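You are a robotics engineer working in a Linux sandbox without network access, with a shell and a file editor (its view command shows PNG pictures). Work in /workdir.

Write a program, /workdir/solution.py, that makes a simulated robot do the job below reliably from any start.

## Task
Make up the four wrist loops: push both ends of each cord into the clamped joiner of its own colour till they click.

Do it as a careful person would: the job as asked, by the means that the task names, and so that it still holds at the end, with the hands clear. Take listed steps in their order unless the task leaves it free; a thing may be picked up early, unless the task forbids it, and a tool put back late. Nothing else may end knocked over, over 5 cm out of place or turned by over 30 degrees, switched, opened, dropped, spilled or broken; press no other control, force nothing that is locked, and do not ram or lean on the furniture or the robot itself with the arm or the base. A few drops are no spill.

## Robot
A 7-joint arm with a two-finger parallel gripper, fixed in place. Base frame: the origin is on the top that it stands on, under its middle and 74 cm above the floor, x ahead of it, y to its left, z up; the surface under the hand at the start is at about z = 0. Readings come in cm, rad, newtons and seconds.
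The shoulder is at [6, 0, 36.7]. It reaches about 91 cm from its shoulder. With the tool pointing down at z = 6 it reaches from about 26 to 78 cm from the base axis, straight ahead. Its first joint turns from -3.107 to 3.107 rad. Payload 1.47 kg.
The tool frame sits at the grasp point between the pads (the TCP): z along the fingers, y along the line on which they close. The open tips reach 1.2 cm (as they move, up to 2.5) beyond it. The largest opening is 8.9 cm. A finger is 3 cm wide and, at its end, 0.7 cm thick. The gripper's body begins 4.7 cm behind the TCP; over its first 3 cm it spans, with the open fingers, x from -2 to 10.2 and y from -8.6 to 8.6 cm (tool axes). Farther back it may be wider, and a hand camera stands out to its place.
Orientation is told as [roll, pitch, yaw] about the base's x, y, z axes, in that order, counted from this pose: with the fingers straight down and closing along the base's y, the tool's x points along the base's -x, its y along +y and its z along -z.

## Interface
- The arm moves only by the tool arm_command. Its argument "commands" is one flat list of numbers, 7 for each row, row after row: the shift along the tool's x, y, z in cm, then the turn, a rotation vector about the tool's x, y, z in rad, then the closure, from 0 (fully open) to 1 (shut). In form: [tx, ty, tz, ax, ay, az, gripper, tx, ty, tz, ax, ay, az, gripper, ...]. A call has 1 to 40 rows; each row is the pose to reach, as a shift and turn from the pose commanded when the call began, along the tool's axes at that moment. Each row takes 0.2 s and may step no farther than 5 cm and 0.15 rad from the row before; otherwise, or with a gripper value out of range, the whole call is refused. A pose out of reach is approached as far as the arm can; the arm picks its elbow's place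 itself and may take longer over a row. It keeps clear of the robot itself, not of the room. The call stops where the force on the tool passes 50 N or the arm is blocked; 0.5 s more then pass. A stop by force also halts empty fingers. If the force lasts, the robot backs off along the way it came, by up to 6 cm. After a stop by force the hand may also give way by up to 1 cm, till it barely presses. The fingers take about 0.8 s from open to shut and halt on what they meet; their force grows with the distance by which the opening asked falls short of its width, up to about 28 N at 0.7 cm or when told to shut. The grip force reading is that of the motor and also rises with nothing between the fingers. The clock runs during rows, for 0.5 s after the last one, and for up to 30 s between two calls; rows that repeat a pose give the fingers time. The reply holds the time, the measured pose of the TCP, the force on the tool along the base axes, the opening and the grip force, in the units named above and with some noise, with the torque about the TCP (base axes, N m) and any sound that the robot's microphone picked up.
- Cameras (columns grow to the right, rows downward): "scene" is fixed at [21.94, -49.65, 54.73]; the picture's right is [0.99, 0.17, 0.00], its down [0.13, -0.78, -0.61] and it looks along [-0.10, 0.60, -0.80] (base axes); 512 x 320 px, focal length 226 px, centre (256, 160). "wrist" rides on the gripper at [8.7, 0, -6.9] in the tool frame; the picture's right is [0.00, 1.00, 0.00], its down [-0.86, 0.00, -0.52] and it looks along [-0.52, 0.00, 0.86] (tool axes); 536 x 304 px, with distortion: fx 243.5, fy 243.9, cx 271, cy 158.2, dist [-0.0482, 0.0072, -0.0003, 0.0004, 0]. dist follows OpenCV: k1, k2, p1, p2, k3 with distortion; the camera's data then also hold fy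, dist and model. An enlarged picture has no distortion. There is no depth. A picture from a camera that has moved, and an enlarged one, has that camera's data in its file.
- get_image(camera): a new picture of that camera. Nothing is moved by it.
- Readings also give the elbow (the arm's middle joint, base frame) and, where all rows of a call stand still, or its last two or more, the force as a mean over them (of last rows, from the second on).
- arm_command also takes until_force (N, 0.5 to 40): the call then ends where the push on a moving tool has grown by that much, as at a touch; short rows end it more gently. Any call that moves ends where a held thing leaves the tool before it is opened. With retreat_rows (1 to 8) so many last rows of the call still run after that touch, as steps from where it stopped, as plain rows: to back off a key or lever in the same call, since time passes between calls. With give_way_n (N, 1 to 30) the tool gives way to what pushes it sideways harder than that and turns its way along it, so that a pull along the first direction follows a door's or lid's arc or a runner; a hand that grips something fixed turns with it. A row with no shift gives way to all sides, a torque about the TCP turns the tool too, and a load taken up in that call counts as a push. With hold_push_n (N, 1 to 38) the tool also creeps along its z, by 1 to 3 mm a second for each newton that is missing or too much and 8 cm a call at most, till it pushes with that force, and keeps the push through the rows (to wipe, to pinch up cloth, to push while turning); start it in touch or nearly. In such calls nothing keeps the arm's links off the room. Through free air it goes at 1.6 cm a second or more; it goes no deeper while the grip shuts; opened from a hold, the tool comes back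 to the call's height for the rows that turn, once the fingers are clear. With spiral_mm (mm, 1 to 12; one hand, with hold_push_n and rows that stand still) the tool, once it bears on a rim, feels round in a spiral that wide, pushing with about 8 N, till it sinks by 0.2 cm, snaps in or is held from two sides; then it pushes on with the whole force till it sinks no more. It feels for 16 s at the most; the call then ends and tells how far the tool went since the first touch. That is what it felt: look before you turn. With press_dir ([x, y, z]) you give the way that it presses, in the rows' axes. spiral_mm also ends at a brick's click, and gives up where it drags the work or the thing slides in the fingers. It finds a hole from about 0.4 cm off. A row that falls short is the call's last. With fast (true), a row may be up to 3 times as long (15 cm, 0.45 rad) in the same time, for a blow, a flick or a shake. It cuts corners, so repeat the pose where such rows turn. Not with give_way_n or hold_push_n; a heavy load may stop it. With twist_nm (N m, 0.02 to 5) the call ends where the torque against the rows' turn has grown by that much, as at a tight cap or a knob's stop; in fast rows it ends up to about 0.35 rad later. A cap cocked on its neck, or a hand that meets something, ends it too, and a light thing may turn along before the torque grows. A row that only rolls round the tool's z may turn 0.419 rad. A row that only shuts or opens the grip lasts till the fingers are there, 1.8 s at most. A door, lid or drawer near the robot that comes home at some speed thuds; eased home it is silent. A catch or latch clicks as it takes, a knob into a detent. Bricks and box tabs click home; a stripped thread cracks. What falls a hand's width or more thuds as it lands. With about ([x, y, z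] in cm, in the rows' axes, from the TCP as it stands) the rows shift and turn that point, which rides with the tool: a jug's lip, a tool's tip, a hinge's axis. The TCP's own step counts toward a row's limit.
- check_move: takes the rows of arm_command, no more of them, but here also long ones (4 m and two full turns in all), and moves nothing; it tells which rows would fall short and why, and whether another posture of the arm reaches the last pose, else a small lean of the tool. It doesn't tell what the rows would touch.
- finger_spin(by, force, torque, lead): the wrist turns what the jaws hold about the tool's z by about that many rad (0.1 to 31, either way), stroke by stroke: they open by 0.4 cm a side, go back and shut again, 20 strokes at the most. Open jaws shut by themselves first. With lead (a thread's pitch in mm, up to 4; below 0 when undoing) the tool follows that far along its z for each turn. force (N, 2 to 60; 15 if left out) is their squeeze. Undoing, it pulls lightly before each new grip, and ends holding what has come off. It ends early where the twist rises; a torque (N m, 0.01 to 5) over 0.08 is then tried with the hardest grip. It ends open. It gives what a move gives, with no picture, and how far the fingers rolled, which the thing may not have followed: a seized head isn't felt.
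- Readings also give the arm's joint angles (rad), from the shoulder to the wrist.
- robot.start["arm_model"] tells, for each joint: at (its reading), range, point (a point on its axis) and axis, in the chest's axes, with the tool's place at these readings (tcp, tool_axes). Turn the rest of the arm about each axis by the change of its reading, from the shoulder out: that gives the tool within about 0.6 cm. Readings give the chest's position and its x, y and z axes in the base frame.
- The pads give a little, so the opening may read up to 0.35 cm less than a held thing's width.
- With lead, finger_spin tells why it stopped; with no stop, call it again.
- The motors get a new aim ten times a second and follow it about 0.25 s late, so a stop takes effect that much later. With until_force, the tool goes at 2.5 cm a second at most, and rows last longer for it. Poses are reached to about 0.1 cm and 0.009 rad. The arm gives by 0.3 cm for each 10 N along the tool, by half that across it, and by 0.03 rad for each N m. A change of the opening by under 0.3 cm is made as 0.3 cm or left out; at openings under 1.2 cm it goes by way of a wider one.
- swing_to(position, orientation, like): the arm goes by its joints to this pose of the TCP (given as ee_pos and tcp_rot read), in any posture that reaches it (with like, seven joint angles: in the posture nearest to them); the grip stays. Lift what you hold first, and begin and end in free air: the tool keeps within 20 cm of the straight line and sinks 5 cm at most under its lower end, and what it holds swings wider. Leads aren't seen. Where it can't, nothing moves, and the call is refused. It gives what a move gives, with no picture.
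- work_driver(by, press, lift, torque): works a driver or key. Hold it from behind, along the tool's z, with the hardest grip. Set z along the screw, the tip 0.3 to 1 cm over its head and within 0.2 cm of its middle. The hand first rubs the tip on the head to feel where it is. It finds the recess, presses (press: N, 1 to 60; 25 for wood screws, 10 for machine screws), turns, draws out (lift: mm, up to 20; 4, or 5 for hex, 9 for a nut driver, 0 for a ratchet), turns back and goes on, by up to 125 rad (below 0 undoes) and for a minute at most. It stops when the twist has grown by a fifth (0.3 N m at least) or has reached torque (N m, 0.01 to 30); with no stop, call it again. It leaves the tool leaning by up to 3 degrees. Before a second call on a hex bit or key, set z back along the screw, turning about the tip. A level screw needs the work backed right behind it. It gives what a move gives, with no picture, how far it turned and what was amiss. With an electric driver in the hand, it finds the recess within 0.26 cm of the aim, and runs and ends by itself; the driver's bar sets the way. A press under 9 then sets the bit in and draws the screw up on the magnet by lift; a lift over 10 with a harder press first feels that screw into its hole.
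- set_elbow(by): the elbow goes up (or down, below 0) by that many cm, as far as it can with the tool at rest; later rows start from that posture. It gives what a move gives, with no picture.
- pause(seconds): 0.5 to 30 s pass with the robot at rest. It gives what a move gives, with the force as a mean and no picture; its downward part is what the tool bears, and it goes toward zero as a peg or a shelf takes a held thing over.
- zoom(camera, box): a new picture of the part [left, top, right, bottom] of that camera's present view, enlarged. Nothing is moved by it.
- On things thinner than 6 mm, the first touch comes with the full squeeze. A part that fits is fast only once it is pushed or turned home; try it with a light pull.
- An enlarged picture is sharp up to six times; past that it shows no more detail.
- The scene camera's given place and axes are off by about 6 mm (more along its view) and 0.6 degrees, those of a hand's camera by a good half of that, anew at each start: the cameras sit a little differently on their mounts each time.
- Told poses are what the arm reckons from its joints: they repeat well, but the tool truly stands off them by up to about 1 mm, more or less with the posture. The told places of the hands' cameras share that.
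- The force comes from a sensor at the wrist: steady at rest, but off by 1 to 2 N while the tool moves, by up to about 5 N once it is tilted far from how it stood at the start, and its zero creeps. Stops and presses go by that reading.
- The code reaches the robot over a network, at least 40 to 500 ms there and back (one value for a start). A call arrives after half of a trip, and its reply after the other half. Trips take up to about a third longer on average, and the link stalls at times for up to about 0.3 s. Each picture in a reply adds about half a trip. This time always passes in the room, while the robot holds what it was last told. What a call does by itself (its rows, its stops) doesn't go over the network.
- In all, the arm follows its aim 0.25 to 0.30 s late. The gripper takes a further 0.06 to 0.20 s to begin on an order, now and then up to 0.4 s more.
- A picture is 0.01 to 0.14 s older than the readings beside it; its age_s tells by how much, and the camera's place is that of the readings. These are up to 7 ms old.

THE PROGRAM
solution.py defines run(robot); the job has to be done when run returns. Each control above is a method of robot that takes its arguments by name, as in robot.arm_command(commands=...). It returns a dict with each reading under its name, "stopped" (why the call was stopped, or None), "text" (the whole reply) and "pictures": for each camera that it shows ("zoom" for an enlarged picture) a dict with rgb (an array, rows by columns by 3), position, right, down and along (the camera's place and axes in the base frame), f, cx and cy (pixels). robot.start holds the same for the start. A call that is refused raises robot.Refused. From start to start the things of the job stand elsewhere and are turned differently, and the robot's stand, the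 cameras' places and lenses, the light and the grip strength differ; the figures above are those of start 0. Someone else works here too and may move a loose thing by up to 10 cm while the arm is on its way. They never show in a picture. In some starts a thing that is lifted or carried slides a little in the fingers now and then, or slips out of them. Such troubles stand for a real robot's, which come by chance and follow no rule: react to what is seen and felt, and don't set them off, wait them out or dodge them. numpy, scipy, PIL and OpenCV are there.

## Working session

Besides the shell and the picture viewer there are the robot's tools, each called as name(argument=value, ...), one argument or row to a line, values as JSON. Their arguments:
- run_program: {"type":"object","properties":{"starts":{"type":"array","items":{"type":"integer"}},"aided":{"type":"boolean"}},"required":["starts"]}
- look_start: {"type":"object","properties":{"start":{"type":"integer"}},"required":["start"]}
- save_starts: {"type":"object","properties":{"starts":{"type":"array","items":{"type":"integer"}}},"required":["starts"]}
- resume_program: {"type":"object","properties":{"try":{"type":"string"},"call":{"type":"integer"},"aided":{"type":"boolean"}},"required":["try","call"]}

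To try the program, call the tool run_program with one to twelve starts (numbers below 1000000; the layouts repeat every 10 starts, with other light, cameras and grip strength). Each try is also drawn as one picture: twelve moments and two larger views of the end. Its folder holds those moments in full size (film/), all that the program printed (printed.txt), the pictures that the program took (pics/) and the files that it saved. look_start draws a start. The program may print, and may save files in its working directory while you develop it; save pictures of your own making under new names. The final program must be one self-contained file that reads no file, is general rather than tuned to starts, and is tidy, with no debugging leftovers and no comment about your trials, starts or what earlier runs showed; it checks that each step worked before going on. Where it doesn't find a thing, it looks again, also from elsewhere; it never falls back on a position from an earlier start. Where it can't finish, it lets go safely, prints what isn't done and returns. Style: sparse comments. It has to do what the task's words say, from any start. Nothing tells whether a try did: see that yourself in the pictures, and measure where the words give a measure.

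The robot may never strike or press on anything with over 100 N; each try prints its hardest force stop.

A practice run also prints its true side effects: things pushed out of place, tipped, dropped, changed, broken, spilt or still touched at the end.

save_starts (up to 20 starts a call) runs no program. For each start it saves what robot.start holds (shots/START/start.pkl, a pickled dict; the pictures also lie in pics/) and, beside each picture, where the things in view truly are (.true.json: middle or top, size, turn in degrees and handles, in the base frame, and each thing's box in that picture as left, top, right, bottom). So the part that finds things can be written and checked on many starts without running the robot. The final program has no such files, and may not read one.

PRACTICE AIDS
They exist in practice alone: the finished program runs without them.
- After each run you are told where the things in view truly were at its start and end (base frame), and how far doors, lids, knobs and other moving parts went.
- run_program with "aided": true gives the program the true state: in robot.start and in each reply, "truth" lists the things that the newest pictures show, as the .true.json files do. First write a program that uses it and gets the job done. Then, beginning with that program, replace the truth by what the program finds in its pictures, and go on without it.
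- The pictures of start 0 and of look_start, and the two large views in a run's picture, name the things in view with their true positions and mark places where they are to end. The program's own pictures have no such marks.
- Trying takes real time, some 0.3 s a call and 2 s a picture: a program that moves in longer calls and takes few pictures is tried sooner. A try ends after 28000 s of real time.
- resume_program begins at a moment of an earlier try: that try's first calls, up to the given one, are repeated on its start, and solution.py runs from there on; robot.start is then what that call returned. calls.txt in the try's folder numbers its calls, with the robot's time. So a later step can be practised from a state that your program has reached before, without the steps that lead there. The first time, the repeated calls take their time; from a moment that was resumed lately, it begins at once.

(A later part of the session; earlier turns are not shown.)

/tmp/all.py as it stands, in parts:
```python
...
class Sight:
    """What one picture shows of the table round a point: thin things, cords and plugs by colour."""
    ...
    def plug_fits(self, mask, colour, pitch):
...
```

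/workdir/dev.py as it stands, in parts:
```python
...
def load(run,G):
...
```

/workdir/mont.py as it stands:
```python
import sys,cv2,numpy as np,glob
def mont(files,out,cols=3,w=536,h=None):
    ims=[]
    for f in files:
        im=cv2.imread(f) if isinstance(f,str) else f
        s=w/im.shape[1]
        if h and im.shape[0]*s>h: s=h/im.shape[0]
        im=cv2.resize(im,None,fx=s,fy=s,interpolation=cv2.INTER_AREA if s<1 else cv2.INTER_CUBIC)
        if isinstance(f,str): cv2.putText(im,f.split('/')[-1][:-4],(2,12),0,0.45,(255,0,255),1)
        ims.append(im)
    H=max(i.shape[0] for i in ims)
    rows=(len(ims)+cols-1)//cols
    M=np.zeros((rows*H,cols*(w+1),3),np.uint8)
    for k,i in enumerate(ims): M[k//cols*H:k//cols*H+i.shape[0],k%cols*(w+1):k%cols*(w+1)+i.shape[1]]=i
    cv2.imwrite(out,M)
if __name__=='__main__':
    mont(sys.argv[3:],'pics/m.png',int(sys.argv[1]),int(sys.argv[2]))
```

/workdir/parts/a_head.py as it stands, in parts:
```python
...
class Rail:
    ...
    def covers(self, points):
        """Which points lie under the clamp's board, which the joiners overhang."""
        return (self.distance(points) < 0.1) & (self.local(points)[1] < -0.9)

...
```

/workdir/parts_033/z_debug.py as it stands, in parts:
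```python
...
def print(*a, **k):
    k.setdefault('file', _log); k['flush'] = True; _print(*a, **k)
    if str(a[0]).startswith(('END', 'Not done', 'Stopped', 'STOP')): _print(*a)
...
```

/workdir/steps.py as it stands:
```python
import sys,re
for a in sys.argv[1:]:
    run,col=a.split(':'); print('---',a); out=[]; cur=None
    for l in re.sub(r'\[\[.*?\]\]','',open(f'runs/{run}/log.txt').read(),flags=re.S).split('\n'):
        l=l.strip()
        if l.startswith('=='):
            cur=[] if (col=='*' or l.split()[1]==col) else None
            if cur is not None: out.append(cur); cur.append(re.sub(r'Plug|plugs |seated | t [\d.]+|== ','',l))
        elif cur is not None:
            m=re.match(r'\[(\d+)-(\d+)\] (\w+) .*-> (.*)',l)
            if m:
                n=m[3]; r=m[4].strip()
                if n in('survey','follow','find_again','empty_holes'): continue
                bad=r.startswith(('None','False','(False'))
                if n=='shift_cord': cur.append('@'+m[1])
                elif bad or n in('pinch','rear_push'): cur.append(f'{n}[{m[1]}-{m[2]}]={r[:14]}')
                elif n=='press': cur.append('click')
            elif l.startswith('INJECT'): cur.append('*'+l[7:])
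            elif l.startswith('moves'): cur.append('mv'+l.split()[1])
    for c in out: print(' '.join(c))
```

View /workdir/pics/m.png

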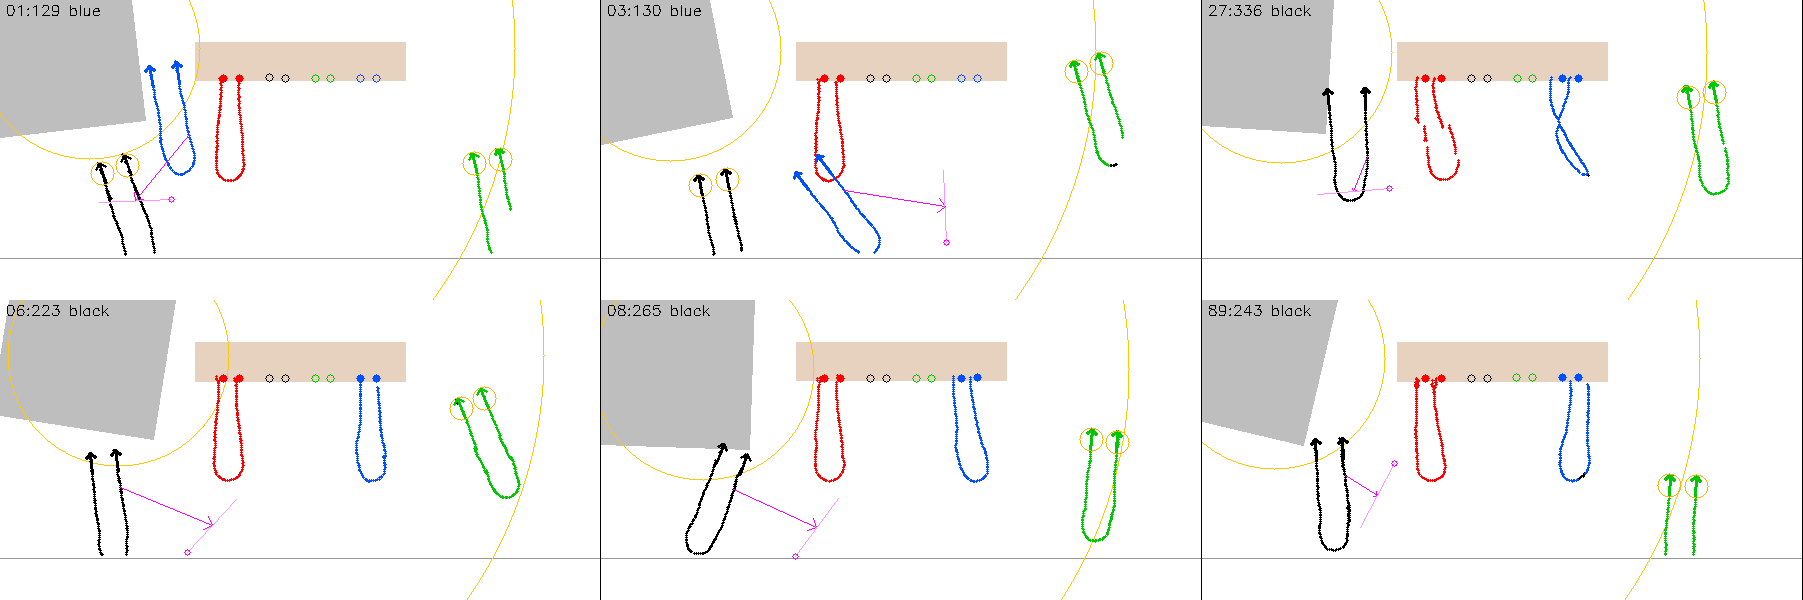

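run_program(
  starts=[101,111,121,131,113,123,133,137,147,157,109,116],
)

```text
start 101: the program ran to its end; ended at 882 s after 600 calls; force stops 0; side effects: none; picture: runs/034_start101/film.png
truly, at the start (base frame, cm): red loop cord middle [49.5, -30.7, 0.3]; red cord end middle [47.8, -20.9, 0.5], turned -3.0 degrees; red cord end middle [52.2, -21.2, 0.5], turned -3.0 degrees; black loop cord middle [10.0, -29.9, 0.3]; black cord end middle [5.9, -20.8, 0.5], turned 12.0 degrees; black cord end middle [10.2, -19.9, 0.5], turned 12.0 degrees; green loop cord middle [70.8, -35.4, 0.3]; green cord end middle [67.8, -25.9, 0.5], turned 5.0 degrees; green cord end middle [72.2, -25.5, 0.5], turned 5.0 degrees; blue loop cord middle [18.6, -15.2, 0.3]
truly, at the end (base frame, cm): red loop cord middle [27.7, -17.6, 1.6]; red cord end middle [27.6, -8.0, 2.9], turned -6.0 degrees; red cord end middle [30.2, -8.2, 3.0], turned -6.0 degrees; black loop cord middle [37.3, -17.3, 1.8]; black cord end middle [35.2, -8.7, 2.9], turned 173.0 degrees; black cord end middle [37.7, -8.9, 2.9], turned 174.0 degrees; green loop cord middle [42.8, -19.2, 1.6]; green cord end middle [42.7, -9.6, 3.0], turned -6.0 degrees; green cord end middle [45.3, -9.8, 3.0], turned -6.0 degrees; blue loop cord middle [53.4, -19.3, 1.7]; blue cord end middle [50.3, -10.3, 2.9], turned 174.0 degrees; blue cord end middle [52.9, -10.6, 2.9], turned 174.0 degrees; wrist loop card middle [46.5, 8.2, 9.0], turned -8.0 degrees
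END t 881.6 calls 600 pics 64 real 1653 failures {'red': 2, 'black': 5, 'green': 2, 'blue': 5}

start 111: the program ran to its end; ended at 714 s after 522 calls; force stops 0; side effects: none; picture: runs/034_start111/film.png
truly, at the start (base frame, cm): red loop cord middle [49.5, -30.7, 0.3]; red cord end middle [47.8, -20.9, 0.5], turned -3.0 degrees; red cord end middle [52.2, -21.2, 0.5], turned -3.0 degrees; black loop cord middle [10.0, -29.9, 0.3]; black cord end middle [5.9, -20.8, 0.5], turned 12.0 degrees; black cord end middle [10.2, -19.9, 0.5], turned 12.0 degrees; green loop cord middle [70.8, -35.4, 0.3]; green cord end middle [67.8, -25.9, 0.5], turned 5.0 degrees; green cord end middle [72.2, -25.5, 0.5], turned 5.0 degrees; blue loop cord middle [18.6, -15.2, 0.3]; blue cord end middle [15.8, -5.7, 0.5], turned 3.0 degrees; blue cord end middle [20.2, -5.4, 0.5], turned 3.0 degrees
truly, at the end (base frame, cm): red loop cord middle [27.9, -17.6, 1.6]; red cord end middle [27.6, -7.9, 2.9], turned -6.0 degrees; red cord end middle [30.2, -8.3, 3.0], turned -6.0 degrees; black loop cord middle [35.7, -18.4, 1.6]; black cord end middle [35.1, -8.7, 3.0], turned -6.0 degrees; black cord end middle [37.7, -9.0, 2.9], turned -6.0 degrees; green loop cord middle [42.7, -19.2, 1.6]; green cord end middle [42.7, -9.6, 2.9], turned -6.0 degrees; green cord end middle [45.3, -9.9, 3.0], turned -6.0 degrees; blue loop cord middle [50.9, -20.0, 1.6]; blue cord end middle [50.3, -10.4, 3.0], turned -6.0 degrees; blue cord end middle [52.9, -10.6, 2.9], turned -5.0 degrees; wrist loop card middle [46.5, 8.2, 9.0], turned -8.0 degrees
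END t 713.9 calls 522 pics 57 real 1314 failures {'red': 2, 'black': 3, 'green': 2, 'blue': 5}

start 121: the program ran to its end; ended at 773 s after 545 calls; force stops 0; side effects: none; picture: runs/034_start121/film.png
truly, at the start (base frame, cm): red loop cord middle [49.5, -30.7, 0.3]; red cord end middle [47.8, -20.9, 0.5], turned -3.0 degrees; red cord end middle [52.2, -21.2, 0.5], turned -3.0 degrees; black loop cord middle [10.0, -29.9, 0.3]; green loop cord middle [70.8, -35.4, 0.3]; green cord end middle [67.8, -25.9, 0.5], turned 5.0 degrees; green cord end middle [72.2, -25.5, 0.5], turned 5.0 degrees; blue loop cord middle [18.6, -15.2, 0.3]; wrist loop card middle [46.5, 8.2, 9.0], turned -8.0 degrees
truly, at the end (base frame, cm): red loop cord middle [28.0, -17.6, 1.6]; red cord end middle [27.6, -8.0, 2.9], turned -6.0 degrees; red cord end middle [30.2, -8.3, 3.0], turned -6.0 degrees; black loop cord middle [35.7, -18.4, 1.6]; black cord end middle [35.2, -8.7, 2.9], turned -6.0 degrees; black cord end middle [37.7, -8.9, 2.9], turned -6.0 degrees; green loop cord middle [42.8, -19.1, 1.6]; green cord end middle [42.7, -9.5, 2.9], turned -6.0 degrees; green cord end middle [45.3, -9.8, 3.0], turned -6.0 degrees; blue loop cord middle [50.8, -19.9, 1.6]; blue cord end middle [50.3, -10.3, 3.0], turned -6.0 degrees; blue cord end middle [52.8, -10.6, 3.0], turned -6.0 degrees; wrist loop card middle [46.5, 8.2, 9.0], turned -8.0 degrees
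END t 773.2 calls 545 pics 58 real 1441 failures {'red': 2, 'black': 3, 'green': 2, 'blue': 5}

start 131: the program ran to its end; ended at 955 s after 619 calls; force stops 0; side effects: none; picture: runs/034_start131/film.png
truly, at the start (base frame, cm): red loop cord middle [49.5, -30.7, 0.3]; red cord end middle [47.8, -20.9, 0.5], turned -3.0 degrees; red cord end middle [52.2, -21.2, 0.5], turned -3.0 degrees; black loop cord middle [10.0, -29.9, 0.3]; green loop cord middle [70.8, -35.4, 0.3]; green cord end middle [67.8, -25.9, 0.5], turned 5.0 degrees; green cord end middle [72.2, -25.5, 0.5], turned 5.0 degrees; blue loop cord middle [18.6, -15.2, 0.3]; blue cord end middle [15.8, -5.7, 0.5], turned 3.0 degrees; blue cord end middle [20.2, -5.4, 0.5], turned 3.0 degrees
truly, at the end (base frame, cm): red loop cord middle [28.0, -17.5, 1.6]; red cord end middle [27.6, -7.9, 2.9], turned -6.0 degrees; red cord end middle [30.2, -8.2, 3.0], turned -6.0 degrees; black loop cord middle [34.2, -17.5, 2.0]; black cord end middle [37.7, -9.0, 2.9], turned -7.0 degrees; black cord end middle [35.1, -8.7, 3.0], turned -5.0 degrees; green loop cord middle [42.7, -19.1, 1.6]; green cord end middle [42.7, -9.5, 2.9], turned -6.0 degrees; green cord end middle [45.3, -9.8, 2.9], turned -6.0 degrees; blue loop cord middle [50.8, -20.0, 1.6]; blue cord end middle [50.3, -10.3, 3.0], turned -6.0 degrees; blue cord end middle [52.8, -10.6, 2.9], turned -6.0 degrees; wrist loop card middle [46.5, 8.2, 9.0], turned -8.0 degrees
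END t 954.6 calls 619 pics 67 real 1750 failures {'red': 2, 'black': 6, 'green': 2, 'blue': 4}

start 113: the program ran to its end; ended at 649 s after 436 calls; force stops 0; side effects: none; picture: runs/034_start113/film.png
truly, at the start (base frame, cm): red loop cord middle [48.1, -36.2, 0.3]; red cord end middle [47.7, -26.3, 0.5], turned -11.0 degrees; red cord end middle [52.0, -27.1, 0.5], turned -11.0 degrees; black loop cord middle [8.9, -32.7, 0.2]; black cord end middle [6.7, -23.0, 0.5], turned 0.0 degrees; black cord end middle [11.1, -23.0, 0.5], turned 0.0 degrees; green loop cord middle [74.6, -26.0, 0.3]; green cord end middle [71.6, -16.5, 0.5], turned 5.0 degrees; green cord end middle [76.0, -16.2, 0.5], turned 5.0 degrees; blue loop cord middle [29.6, -33.4, 0.3]; blue cord end middle [23.5, -25.6, 0.5], turned 25.0 degrees; blue cord end middle [27.5, -23.7, 0.5], turned 25.0 degrees
truly, at the end (base frame, cm): red loop cord middle [29.6, -19.8, 1.6]; red cord end middle [30.2, -10.2, 3.0], turned -11.0 degrees; red cord end middle [32.7, -10.7, 3.0], turned -11.0 degrees; black loop cord middle [37.2, -21.3, 1.6]; black cord end middle [37.7, -11.7, 2.9], turned -11.0 degrees; black cord end middle [40.2, -12.2, 2.9], turned -11.0 degrees; green loop cord middle [44.1, -22.7, 1.6]; green cord end middle [45.1, -13.1, 2.9], turned -11.0 degrees; green cord end middle [47.6, -13.8, 2.9], turned -11.0 degrees; blue loop cord middle [52.3, -24.3, 1.6]; blue cord end middle [52.6, -14.6, 3.0], turned -11.0 degrees; blue cord end middle [55.1, -15.1, 2.9], turned -11.0 degrees; wrist loop card middle [42.3, 7.7, 9.0], turned -10.0 degrees
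END t 648.6 calls 436 pics 49 real 1213 failures {'red': 2, 'black': 2, 'green': 2, 'blue': 3}

start 123: the program ran to its end; ended at 925 s after 617 calls; force stops 0; side effects: none; picture: runs/034_start123/film.png
truly, at the start (base frame, cm): red loop cord middle [48.2, -36.2, 0.3]; red cord end middle [47.7, -26.3, 0.5], turned -10.0 degrees; red cord end middle [52.0, -27.1, 0.5], turned -10.0 degrees; black loop cord middle [8.9, -32.7, 0.2]; green loop cord middle [74.6, -26.0, 0.3]; green cord end middle [71.6, -16.5, 0.5], turned 5.0 degrees; green cord end middle [76.0, -16.1, 0.5], turned 5.0 degrees; blue loop cord middle [29.6, -33.4, 0.3]; blue cord end middle [23.5, -25.6, 0.5], turned 25.0 degrees; blue cord end middle [27.5, -23.7, 0.5], turned 25.0 degrees
truly, at the end (base frame, cm): red loop cord middle [29.6, -19.8, 1.6]; red cord end middle [30.2, -10.3, 3.0], turned -11.0 degrees; red cord end middle [32.8, -10.7, 2.9], turned -11.0 degrees; black loop cord middle [36.8, -21.3, 1.6]; black cord end middle [37.7, -11.7, 2.9], turned -11.0 degrees; black cord end middle [40.2, -12.2, 2.9], turned -11.0 degrees; green loop cord middle [44.2, -22.7, 1.5]; green cord end middle [45.1, -13.1, 2.9], turned -13.0 degrees; green cord end middle [47.7, -13.6, 2.9], turned -11.0 degrees; blue loop cord middle [52.3, -24.2, 1.6]; blue cord end middle [52.6, -14.6, 2.9], turned -11.0 degrees; blue cord end middle [55.1, -15.1, 3.0], turned -11.0 degrees; wrist loop card middle [42.3, 7.7, 9.0], turned -10.0 degrees
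END t 924.8 calls 617 pics 73 real 1636 failures {'red': 2, 'black': 6, 'green': 2, 'blue': 3}

start 133: the program ran to its end; ended at 649 s after 443 calls; force stops 0; side effects: none; picture: runs/034_start133/film.png
truly, at the start (base frame, cm): red loop cord middle [48.2, -36.2, 0.3]; red cord end middle [47.7, -26.3, 0.5], turned -10.0 degrees; red cord end middle [52.0, -27.1, 0.5], turned -10.0 degrees; black loop cord middle [8.9, -32.7, 0.2]; black cord end middle [6.7, -23.0, 0.5], turned 0.0 degrees; black cord end middle [11.1, -23.0, 0.5], turned 0.0 degrees; green loop cord middle [74.6, -26.0, 0.3]; green cord end middle [71.6, -16.5, 0.5], turned 5.0 degrees; green cord end middle [76.0, -16.1, 0.5], turned 5.0 degrees; blue loop cord middle [29.6, -33.4, 0.3]; blue cord end middle [23.5, -25.6, 0.5], turned 25.0 degrees; blue cord end middle [27.5, -23.7, 0.5], turned 25.0 degrees
truly, at the end (base frame, cm): red loop cord middle [29.5, -19.7, 1.6]; red cord end middle [30.2, -10.1, 3.0], turned -11.0 degrees; red cord end middle [32.8, -10.7, 3.0], turned -11.0 degrees; black loop cord middle [36.8, -21.2, 1.6]; black cord end middle [37.7, -11.7, 2.9], turned -11.0 degrees; black cord end middle [40.2, -12.2, 2.9], turned -11.0 degrees; green loop cord middle [44.2, -22.7, 1.6]; green cord end middle [45.1, -13.2, 3.0], turned -11.0 degrees; green cord end middle [47.6, -13.7, 3.0], turned -11.0 degrees; blue loop cord middle [52.4, -24.3, 1.6]; blue cord end middle [52.6, -14.7, 3.0], turned -11.0 degrees; blue cord end middle [55.1, -15.1, 2.9], turned -11.0 degrees; wrist loop card middle [42.3, 7.7, 9.0], turned -10.0 degrees
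END t 649.3 calls 443 pics 51 real 1223 failures {'red': 2, 'black': 2, 'green': 2, 'blue': 3}

start 137: the program ran to its end; ended at 682 s after 456 calls; force stops 0; side effects: none; picture: runs/034_start137/film.png
truly, at the start (base frame, cm): red loop cord middle [65.3, -29.3, 0.2]; red cord end middle [58.7, -21.9, 0.5], turned 28.0 degrees; black loop cord middle [17.9, -16.7, 0.3]; black cord end middle [14.3, -7.5, 0.5], turned 9.0 degrees; black cord end middle [18.6, -6.8, 0.5], turned 9.0 degrees; green loop cord middle [78.4, -12.3, 0.3]; blue loop cord middle [21.2, -8.6, 0.4]
truly, at the end (base frame, cm): red loop cord middle [31.8, -13.0, 1.6]; red cord end middle [30.2, -3.5, 2.9], turned 3.0 degrees; red cord end middle [32.8, -3.4, 3.0], turned 3.0 degrees; black loop cord middle [39.8, -12.6, 1.6]; black cord end middle [37.8, -3.2, 3.0], turned 3.0 degrees; black cord end middle [40.4, -3.0, 2.9], turned 3.0 degrees; green loop cord middle [47.0, -12.2, 1.6]; green cord end middle [45.4, -2.7, 2.9], turned 3.0 degrees; green cord end middle [48.0, -2.5, 3.0], turned 3.0 degrees; blue loop cord middle [53.2, -11.5, 1.6]; blue cord end middle [53.0, -2.2, 3.0], turned 3.0 degrees; blue cord end middle [55.6, -2.0, 3.0], turned 3.0 degrees; wrist loop card middle [42.2, 16.2, 9.0], turned 1.0 degrees
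END t 681.9 calls 456 pics 52 real 1217 failures {'red': 2, 'black': 3, 'green': 2, 'blue': 3}

start 147: the program ran to its end; ended at 645 s after 453 calls; force stops 0; side effects: none; picture: runs/034_start147/film.png
truly, at the start (base frame, cm): red loop cord middle [65.3, -29.3, 0.2]; red cord end middle [58.7, -21.9, 0.5], turned 28.0 degrees; red cord end middle [62.6, -19.8, 0.5], turned 28.0 degrees; black loop cord middle [17.9, -16.7, 0.3]; black cord end middle [14.3, -7.5, 0.5], turned 9.0 degrees; black cord end middle [18.6, -6.8, 0.5], turned 9.0 degrees; green loop cord middle [78.4, -12.3, 0.3]; green cord end middle [74.0, -3.4, 0.5], turned 14.0 degrees; green cord end middle [78.3, -2.4, 0.5], turned 14.0 degrees; blue loop cord middle [21.2, -8.6, 0.4]
truly, at the end (base frame, cm): red loop cord middle [31.9, -12.9, 1.6]; red cord end middle [30.2, -3.5, 2.9], turned 3.0 degrees; red cord end middle [32.8, -3.3, 3.0], turned 3.0 degrees; black loop cord middle [39.9, -12.5, 1.6]; black cord end middle [37.8, -3.1, 3.0], turned 3.0 degrees; black cord end middle [40.4, -2.9, 3.0], turned 3.0 degrees; green loop cord middle [47.0, -12.2, 1.6]; green cord end middle [45.4, -2.8, 2.9], turned 3.0 degrees; green cord end middle [48.0, -2.5, 3.0], turned 3.0 degrees; blue loop cord middle [53.2, -11.5, 1.6]; blue cord end middle [53.0, -2.2, 3.0], turned 3.0 degrees; blue cord end middle [55.6, -2.0, 3.0], turned 3.0 degrees; wrist loop card middle [42.2, 16.2, 9.0], turned 1.0 degrees
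END t 645.0 calls 453 pics 52 real 1163 failures {'red': 2, 'black': 3, 'green': 2, 'blue': 3}

start 157: the program ran to its end; ended at 667 s after 476 calls; force stops 0; side effects: none; picture: runs/034_start157/film.png
truly, at the start (base frame, cm): red loop cord middle [65.3, -29.3, 0.2]; red cord end middle [58.7, -21.9, 0.5], turned 28.0 degrees; red cord end middle [62.6, -19.8, 0.5], turned 28.0 degrees; black loop cord middle [17.9, -16.7, 0.3]; black cord end middle [14.3, -7.5, 0.5], turned 9.0 degrees; black cord end middle [18.6, -6.8, 0.5], turned 9.0 degrees; green loop cord middle [78.4, -12.3, 0.3]; green cord end middle [74.0, -3.4, 0.5], turned 14.0 degrees; green cord end middle [78.3, -2.4, 0.5], turned 14.0 degrees; blue loop cord middle [21.2, -8.6, 0.4]; blue cord end middle [15.6, -1.0, 0.5], turned 33.0 degrees; wrist loop card middle [42.2, 16.2, 9.0], turned 1.0 degrees
truly, at the end (base frame, cm): red loop cord middle [31.9, -13.0, 1.6]; red cord end middle [30.2, -3.6, 2.9], turned 3.0 degrees; red cord end middle [32.8, -3.3, 2.9], turned 3.0 degrees; black loop cord middle [39.9, -12.6, 1.6]; black cord end middle [37.8, -3.2, 2.9], turned 3.0 degrees; black cord end middle [40.4, -2.9, 3.0], turned 3.0 degrees; green loop cord middle [46.9, -12.2, 1.5]; green cord end middle [45.4, -2.7, 2.9], turned 2.0 degrees; green cord end middle [48.0, -2.5, 2.9], turned 3.0 degrees; blue loop cord middle [53.2, -11.5, 1.6]; blue cord end middle [53.0, -2.2, 3.0], turned 3.0 degrees; blue cord end middle [55.6, -2.0, 3.0], turned 3.0 degrees; wrist loop card middle [42.2, 16.2, 9.0], turned 1.0 degrees
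END t 667.1 calls 476 pics 52 real 1246 failures {'red': 2, 'black': 3, 'green': 2, 'blue': 3}

start 109: the program ran to its end; ended at 819 s after 476 calls; force stops 0; side effects: none; picture: runs/034_start109/film.png
truly, at the start (base frame, cm): red loop cord middle [61.1, -7.3, 0.3]; red cord end middle [53.5, -0.9, 0.5], turned 37.0 degrees; red cord end middle [57.0, 1.7, 0.5], turned 37.0 degrees; black loop cord middle [21.0, -21.8, 0.3]; green loop cord middle [78.8, -14.7, 0.2]; green cord end middle [74.9, -5.5, 0.5], turned 10.0 degrees; green cord end middle [79.2, -4.7, 0.5], turned 10.0 degrees; blue loop cord middle [35.0, -25.0, 0.2]; blue cord end middle [35.8, -15.1, 0.5], turned -18.0 degrees; blue cord end middle [40.0, -16.4, 0.5], turned -18.0 degrees; wrist loop card middle [29.3, 22.0, 9.0], turned 16.0 degrees
truly, at the end (base frame, cm): red loop cord middle [34.6, -7.1, 1.6]; red cord end middle [31.4, 2.0, 2.9], turned 13.0 degrees; red cord end middle [33.9, 2.5, 3.0], turned 13.0 degrees; black loop cord middle [42.4, -5.3, 1.6]; black cord end middle [38.8, 3.7, 3.0], turned 13.0 degrees; black cord end middle [41.3, 4.3, 2.9], turned 13.0 degrees; green loop cord middle [49.3, -3.6, 1.6]; green cord end middle [46.2, 5.5, 2.9], turned 13.0 degrees; green cord end middle [48.7, 6.0, 2.9], turned 13.0 degrees; blue loop cord middle [57.3, -1.7, 1.6]; blue cord end middle [53.6, 7.2, 3.0], turned 13.0 degrees; blue cord end middle [56.1, 7.8, 3.0], turned 13.0 degrees; wrist loop card middle [29.3, 22.0, 9.0], turned 16.0 degrees
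END t 818.7 calls 476 pics 55 real 1333 failures {'red': 2, 'black': 3, 'green': 2, 'blue': 3}

start 116: the program ran to its end; ended at 721 s after 489 calls; force stops 0; side effects: none; picture: runs/034_start116/film.png
truly, at the start (base frame, cm): red loop cord middle [61.2, -2.1, 0.3]; red cord end middle [56.9, 6.8, 0.5], turned 12.0 degrees; red cord end middle [61.2, 7.8, 0.5], turned 12.0 degrees; black loop cord middle [8.9, -27.3, 0.3]; black cord end middle [4.2, -18.6, 0.5], turned 15.0 degrees; black cord end middle [8.5, -17.4, 0.5], turned 15.0 degrees; green loop cord middle [70.8, -7.3, 0.3]; blue loop cord middle [18.4, -24.8, 0.3]; blue cord end middle [20.1, -15.0, 0.5], turned -23.0 degrees; blue cord end middle [24.2, -16.7, 0.5], turned -23.0 degrees
truly, at the end (base frame, cm): red loop cord middle [27.0, -11.0, 1.6]; red cord end middle [26.7, -1.3, 2.9], turned 8.0 degrees; black loop cord middle [34.6, -9.9, 1.6]; black cord end middle [31.6, -0.6, 3.0], turned 8.0 degrees; black cord end middle [34.2, -0.3, 2.9], turned 9.0 degrees; green loop cord middle [42.0, -8.7, 1.6]; green cord end middle [39.1, 0.6, 3.0], turned 9.0 degrees; green cord end middle [41.7, 1.0, 3.0], turned 9.0 degrees; blue loop cord middle [49.6, -7.6, 1.6]; blue cord end middle [46.6, 1.7, 2.9], turned 9.0 degrees; blue cord end middle [49.2, 2.0, 2.9], turned 9.0 degrees; wrist loop card middle [38.4, 19.6, 9.0], turned 0.0 degrees
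END t 721.0 calls 489 pics 53 real 1283 failures {'red': 2, 'black': 4, 'green': 2, 'blue': 2}
```

```bash
cd /workdir && cp -r parts parts_034; python3 steps.py 034_start101:* 034_start111:* 034_start121:* 034_start131:* 034_start123:black 034_start116:black | grep -v '^red\|^green'; python3 plan2.py 5 034_start101:blue 034_start101:black 034_start111:blue 034_start131:blue 034_start131:black
```

```text
--- 034_start101:*
blue [] ((20.17 -5.65 92) (15.74 -5.87 93)) pts 145 mv15 pinch[124-134]=True @120
blue [] ((18.48 -13.86 49) (21.00 -26.42 355)) pts 150 mv38 pinch[155-162]=True @148
blue [] ((19.98 -12.58 83) (28.77 -28.57 353)) pts 150 click
blue [1] ((36.43 -24.35 191)) pts 131 mv88 pinch[225-235]=True @221
blue [1] ((42.98 -29.92 217)) pts 132 click
black [] () pts 126 mv75 pinch[317-327]=True @313
black [] () pts 172 mv140 pinch[355-365]=True @352
black [] ((10.82 -18.47 99) (21.54 -26.42 8)) pts 153 click
black [1] ((30.04 -23.44 208)) pts 40 mv20 pinch[437-447]=True @430
black [1] ((44.56 -14.32 5)) pts 136 click
--- 034_start111:*
blue [] ((15.71 -5.49 93) (20.14 -5.24 92)) pts 152 mv14 pinch[129-139]=True @125
blue [] ((21.22 -26.35 353) (16.62 -16.82 63)) pts 157 mv34 pinch[160-170]=True @157
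blue [] ((28.93 -27.33 7) (23.76 -16.54 46)) pts 174 click
blue [1] ((30.27 -22.70 164)) pts 158 mv28 pinch[230-240]=True @225
blue [1] ((36.25 -29.51 189)) pts 139 click
black [] () pts 94 mv36 pinch[400-410]=True @397
black [] ((-6.25 -17.93 110) (5.51 -17.96 72)) pts 150 click
black [1] ((21.10 -27.88 190)) pts 52 click
--- 034_start121:*
blue [] ((20.17 -5.62 92) (15.79 -5.82 93)) pts 149 mv13 pinch[139-149]=True @131
blue [] ((16.82 -17.49 61) (21.33 -26.41 356)) pts 145 mv53 pinch[174-181]=True @167
blue [] ((29.47 -28.01 4) (24.37 -17.25 43)) pts 149 click
blue [1] ((30.02 -23.08 167)) pts 151 mv26 pinch[245-255]=True @240
blue [1] ((36.08 -28.33 187)) pts 144 click
black [] () pts 93 mv60 pinch[426-436]=True @422
black [] ((4.00 -21.46 126) (7.68 -19.09 122)) pts 177 click
black [1] ((21.06 -27.74 189)) pts 52 click
--- 034_start131:*
blue [] ((15.88 -5.68 92) (20.26 -5.43 92)) pts 138 mv15 pinch[136-146]=True @132
blue [] ((21.39 -26.26 356) (17.10 -18.06 59)) pts 163 mv36 pinch[167-177]=True @160
blue [] ((31.22 -26.57 357) (28.67 -16.91 28)) pts 150 click
blue [1] ((37.03 -18.89 147)) pts 153 click
black [] () pts 81 mv47 pinch[293-303]=True @289
black [] ((4.86 -21.94 129) (1.78 -27.29 175)) pts 159 click
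black [1] ((27.31 -25.03 200)) pts 53 mv24 pinch[379-387]=True @372
black [1] () pts 150 mv17 pinch[421-431]=True @418
black [1] ((36.63 -16.35 118)) pts 154 mv51 pinch[453-460]=True @444
black [1] ((42.39 -17.32 81)) pts 129 click
--- 034_start123:black
black [] ((11.11 -23.26 276) (6.64 -23.06 90)) pts 108 mv35 pinch[246-256]=True @240
black [] () pts 93 mv46 pinch[335-345]=True @330
black [] () pts 142 mv75 pinch[375-385]=True @371
black [] ((-4.27 -17.53 121) (6.42 -15.53 86)) pts 155 mv29 pinch[402-412]=True @398
black [] ((5.96 -22.29 111) (22.86 -26.39 51)) pts 127 click
black [1] ((21.79 -28.86 181)) pts 83 click
--- 034_start116:black
black [] ((8.81 -17.37 105) (4.30 -18.69 105)) pts 135 mv62 pinch[324-334]=True @318
black [] ((5.92 -18.13 123) (27.21 -21.74 38)) pts 185 mv93 pinch[363-371]=True @357
black [] ((10.06 -16.72 135) (33.05 -17.25 42)) pts 177 click
black [1] ((19.85 -16.50 166)) pts 59 click
```

View /workdir/pics/m.png

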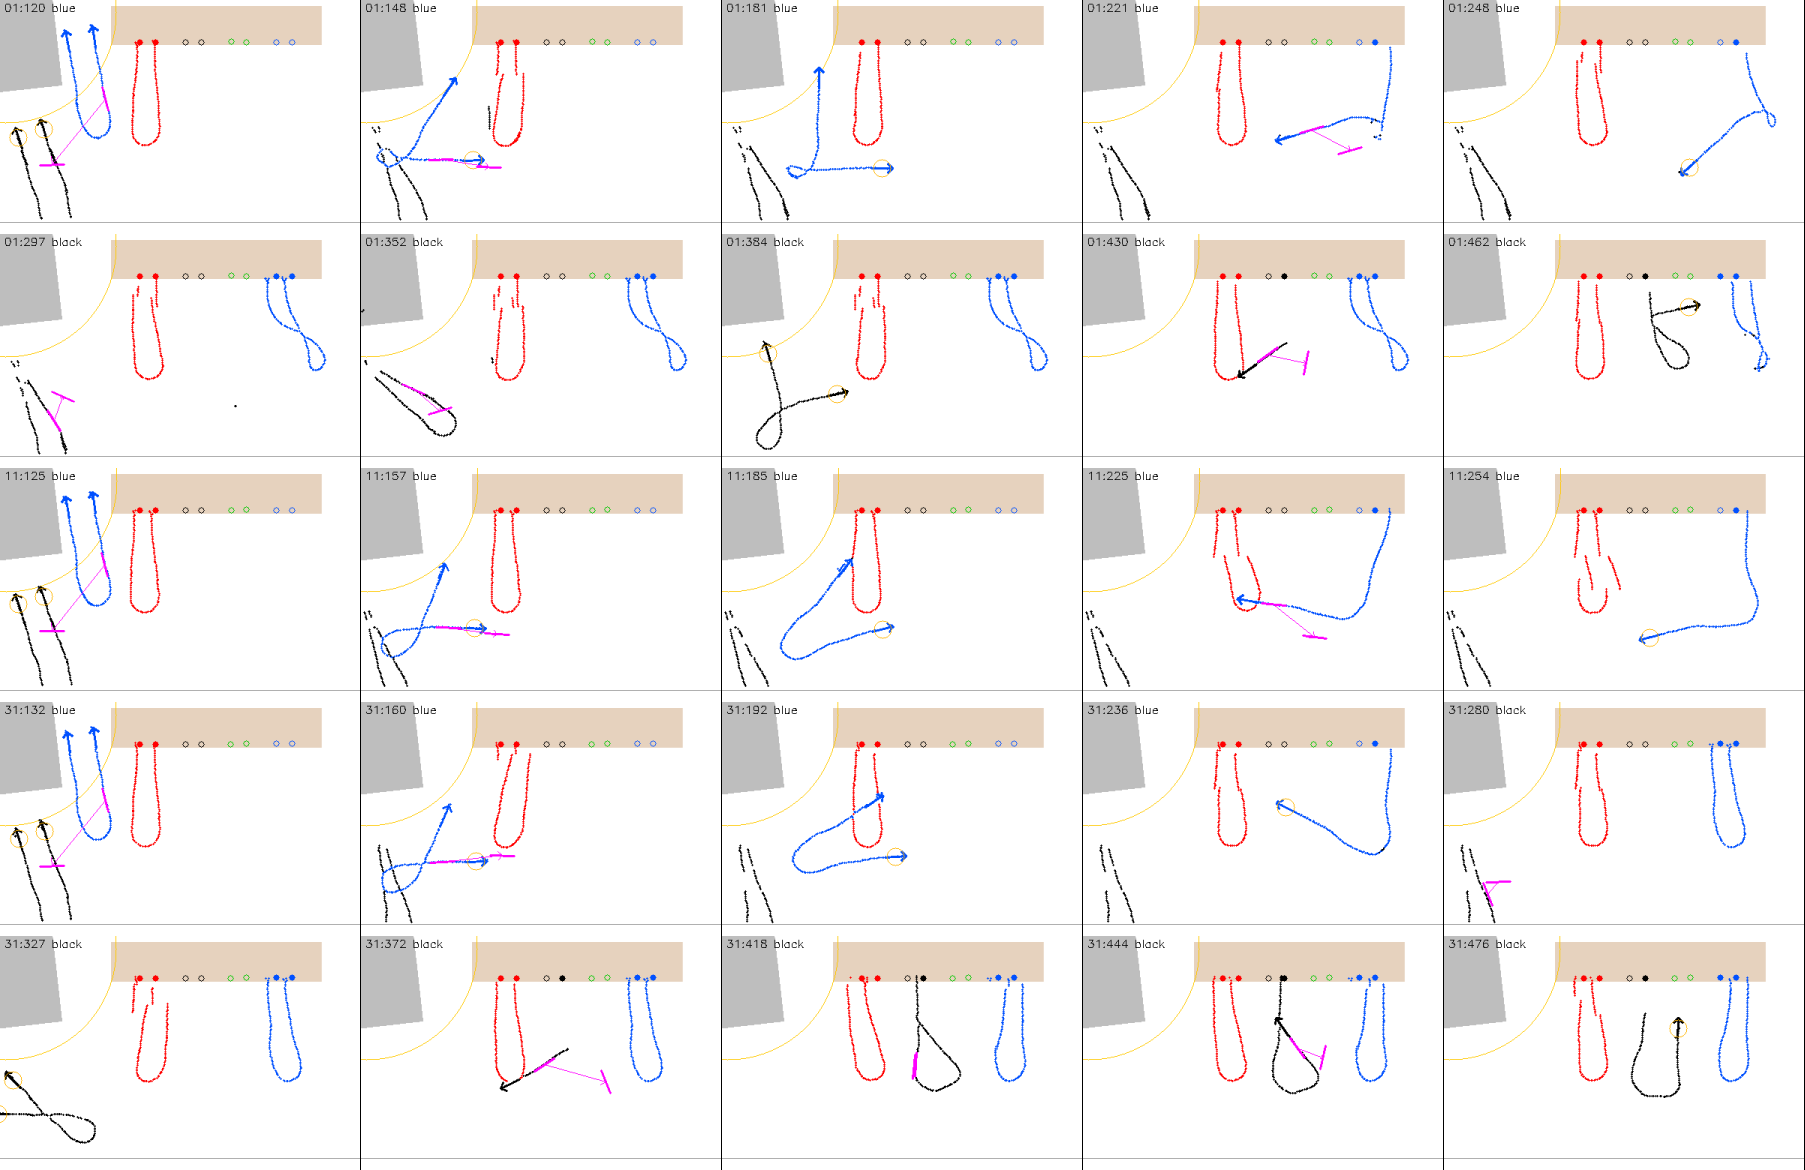

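```bash
cd /workdir && cat dev.py sg.py; cat > t_tmp2.py <<'E'
from plan import *
D=load('034_start123',G)
for n,a,*_ in D['sights']:
    v=D['views'][n]
    if n<245 and v.who[1]=='look_at':
        s=Sight(v,D['rail'],*a)
        print(n,[[(round(m,3),np.round(p.middle[:2],1).tolist(),round(np.degrees(p.yaw))) for m,p in s.plug_fits(k,'black',0.)] for k in s.masks], s.covers(np.array([[11.1,-23,.5]]),3.2), np.round(np.linalg.norm(v.position-[11.1,-23,.5])))
E
python3 t_tmp2.py
```

```text
import pickle,sys,glob,time,cv2,numpy as np
from mont import mont
np.set_printoptions(precision=2,suppress=True,linewidth=170)
def code(*parts):
    G={}
    src=''.join(open(f).read() for f in sorted(glob.glob('parts/[a-e]_*.py')))
    src=src.replace("        self.colour = colour_index(weighted_blur(shade, crest, 0.2 / step), ground)","        self.crest = weighted_blur(shade, crest, 0.2 / step); self.colour = colour_index(self.crest, ground); self.patch = patch; self.shade = shade").replace("yield misfit, plug","plug.info = (score.max(), misfit); yield misfit, plug")
    open('/tmp/all.py','w').write(src)
    exec(compile(src,'/tmp/all.py','exec'),G); return G
BGR=[(0,0,255),(0,0,0),(0,200,0),(255,80,0)]
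def draw(S,cords,plugs,truth=None):
    im=np.ascontiguousarray(np.uint8(np.clip(S.patch*np.where(S.table,1,np.where(S.seen,.55,.2))[...,None],0,255))[...,::-1])
    P=lambda p:tuple(int(round(x)) for x in S.grid.pixels(p))
    for c in cords: cv2.circle(im,P(c[:2]),1,[(160,160,255),(255,255,255),(120,255,120),(255,255,0)][int(c[3])],-1)
    for k,p in plugs:
        cv2.arrowedLine(im,P(p.place(-1.75,0.)),P(p.place(1.75,0.)),(255,0,255),1,tipLength=.25); cv2.circle(im,P(p.middle),22,BGR[k],1)
    r,c=np.nonzero(S.seen)
    if len(r): im=im[r.min():r.max()+1,c.min():c.max()+1]
    return np.ascontiguousarray(im[::-1])
def load(run,G):
    D=pickle.load(open(f'runs/{run}/dbg.pkl','rb'))
    D['rail']=G['Rail'](*D['rail']); V={}
    for n,who,p,T in D['pics']:
        p['rgb']=cv2.imdecode(p['rgb'],1); V[n]=G['View'](p,D['mount']); V[n].who=who; V[n].truth=T
    D['views']=V
    for n,a,h,shape in D['sights']:
        V[n].hidden=np.unpackbits(h)[:shape[0]*shape[1]].reshape(shape); V[n].args=a
    return D
def scat(x,y,cols,title='',S=560,lim=None):
    im=np.full((S,S,3),255,np.uint8); x0,x1,y0,y1=lim or (*np.percentile(x,[.1,99.9]),*np.percentile(y,[.1,99.9]))
    X=lambda v:int((v-x0)/(x1-x0)*(S-1)); Y=lambda v:int((y1-v)/(y1-y0)*(S-1))
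    for lo,hi,f,ax in ((x0,x1,X,0),(y0,y1,Y,1)):
        st=10**np.floor(np.log10((hi-lo)/2)); st*=[1,2,5][int(np.searchsorted([10,20],(hi-lo)/st))] if (hi-lo)/st>=5 else .5
        for t in np.arange(np.ceil(lo/st)*st,hi,st):
            p=f(t); cv2.line(im,*(((p,0),(p,S)) if ax==0 else ((0,p),(S,p))),(220,220,220)); cv2.putText(im,'%.3g'%round(t,6),(p,S-4) if ax==0 else (2,p),0,.4,(90,90,90))
    for a,b,c in zip(x,y,cols): cv2.circle(im,(X(a),Y(b)),1,c,-1)
    cv2.putText(im,title,(50,14),0,.5,(0,0,0)); return im
# sg.py COLS run:n0:n1 ...   sights with cords and plugs
from dev import *
G=code(); globals().update(G)
ims=[]
for a in sys.argv[2:]:
    r,n0,n1=a.split(':'); D=load(r,G)
    for n,args,*_ in D['sights']:
        if int(n0)<=n<=int(n1):
            S=Sight(D['views'][n],D['rail'],*args); P=[(k,p) for k,c in enumerate(COLOURS) for p in S.plugs(c)]
            im=draw(S,S.cords(),P); cv2.putText(im,f'{r[-3:]}:{n}',(2,20),0,.7,(255,255,255),2); ims.append(im)
            print(r,n,args[0],[(COLOURS[k],*np.round([*p.middle[:2],np.degrees(p.yaw),p.info[1]*100],1).tolist()) for k,p in P if D['rail'].distance(p.middle)>2.5 or k==1])
c=int(sys.argv[1]); mont(ims,'pics/m.png',c,1800//c,1800//c)
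32 [[(np.float64(0.006), [11.0, -23.1], 90), (np.float64(0.006), [6.6, -23.1], 90)], [(np.float64(0.015), [6.6, -23.2], 89), (np.float64(0.023), [11.0, -23.3], 89)]] [ True] 30.0
35 [[(np.float64(0.006), [11.1, -23.1], 90)], [(np.float64(0.011), [11.1, -23.2], 90)]] [ True] 28.0
38 [[(np.float64(0.041), [11.1, -23.3], 276)], []] [False] 38.0
42 [[], []] [False] 33.0
45 [[], []] [False] 44.0
48 [[], []] [False] 59.0
86 [[], []] [False] 33.0
123 [[], []] [False] 36.0
151 [[], []] [False] 36.0
193 [[], []] [False] 36.0
240 [[], []] [False] 57.0
```

```bash
cd /workdir && python3 sg.py 3 034_start123:38:38 034_start123:257:330 | cut -c1-150
```

```text
034_start123 38 [ 26.03 -26.07   0.  ] [('black', 11.1, -23.3, 276.3, 4.1), ('blue', 23.4, -25.6, 115.1, 2.0), ('blue', 27.4, -23.8, 115.1, 2.1)]
034_start123 272 [ -3.52 -28.54   0.  ] []
034_start123 279 [  6.61 -25.62   0.  ] []
034_start123 285 [-14.74 -34.43   0.  ] []
034_start123 289 [ -7.67 -33.72   0.  ] []
034_start123 296 [  6.83 -23.42   0.  ] []
034_start123 300 [ 19.45 -15.45   0.  ] []
034_start123 303 [ 23.62 -28.36   0.  ] []
034_start123 307 [ 38.66 -23.06   0.  ] []
034_start123 311 [ 56.62 -32.47   0.  ] []
034_start123 315 [ 69.05 -21.02   0.  ] [('green', 71.7, -16.8, 94.5, 0.6), ('green', 76.0, -16.2, 95.9, 0.8)]
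034_start123 318 [ 76.59 -34.63   0.  ] []
034_start123 324 [  6.56 -26.77   0.  ] []
034_start123 330 [-14.4  -35.49   0.  ] []
```

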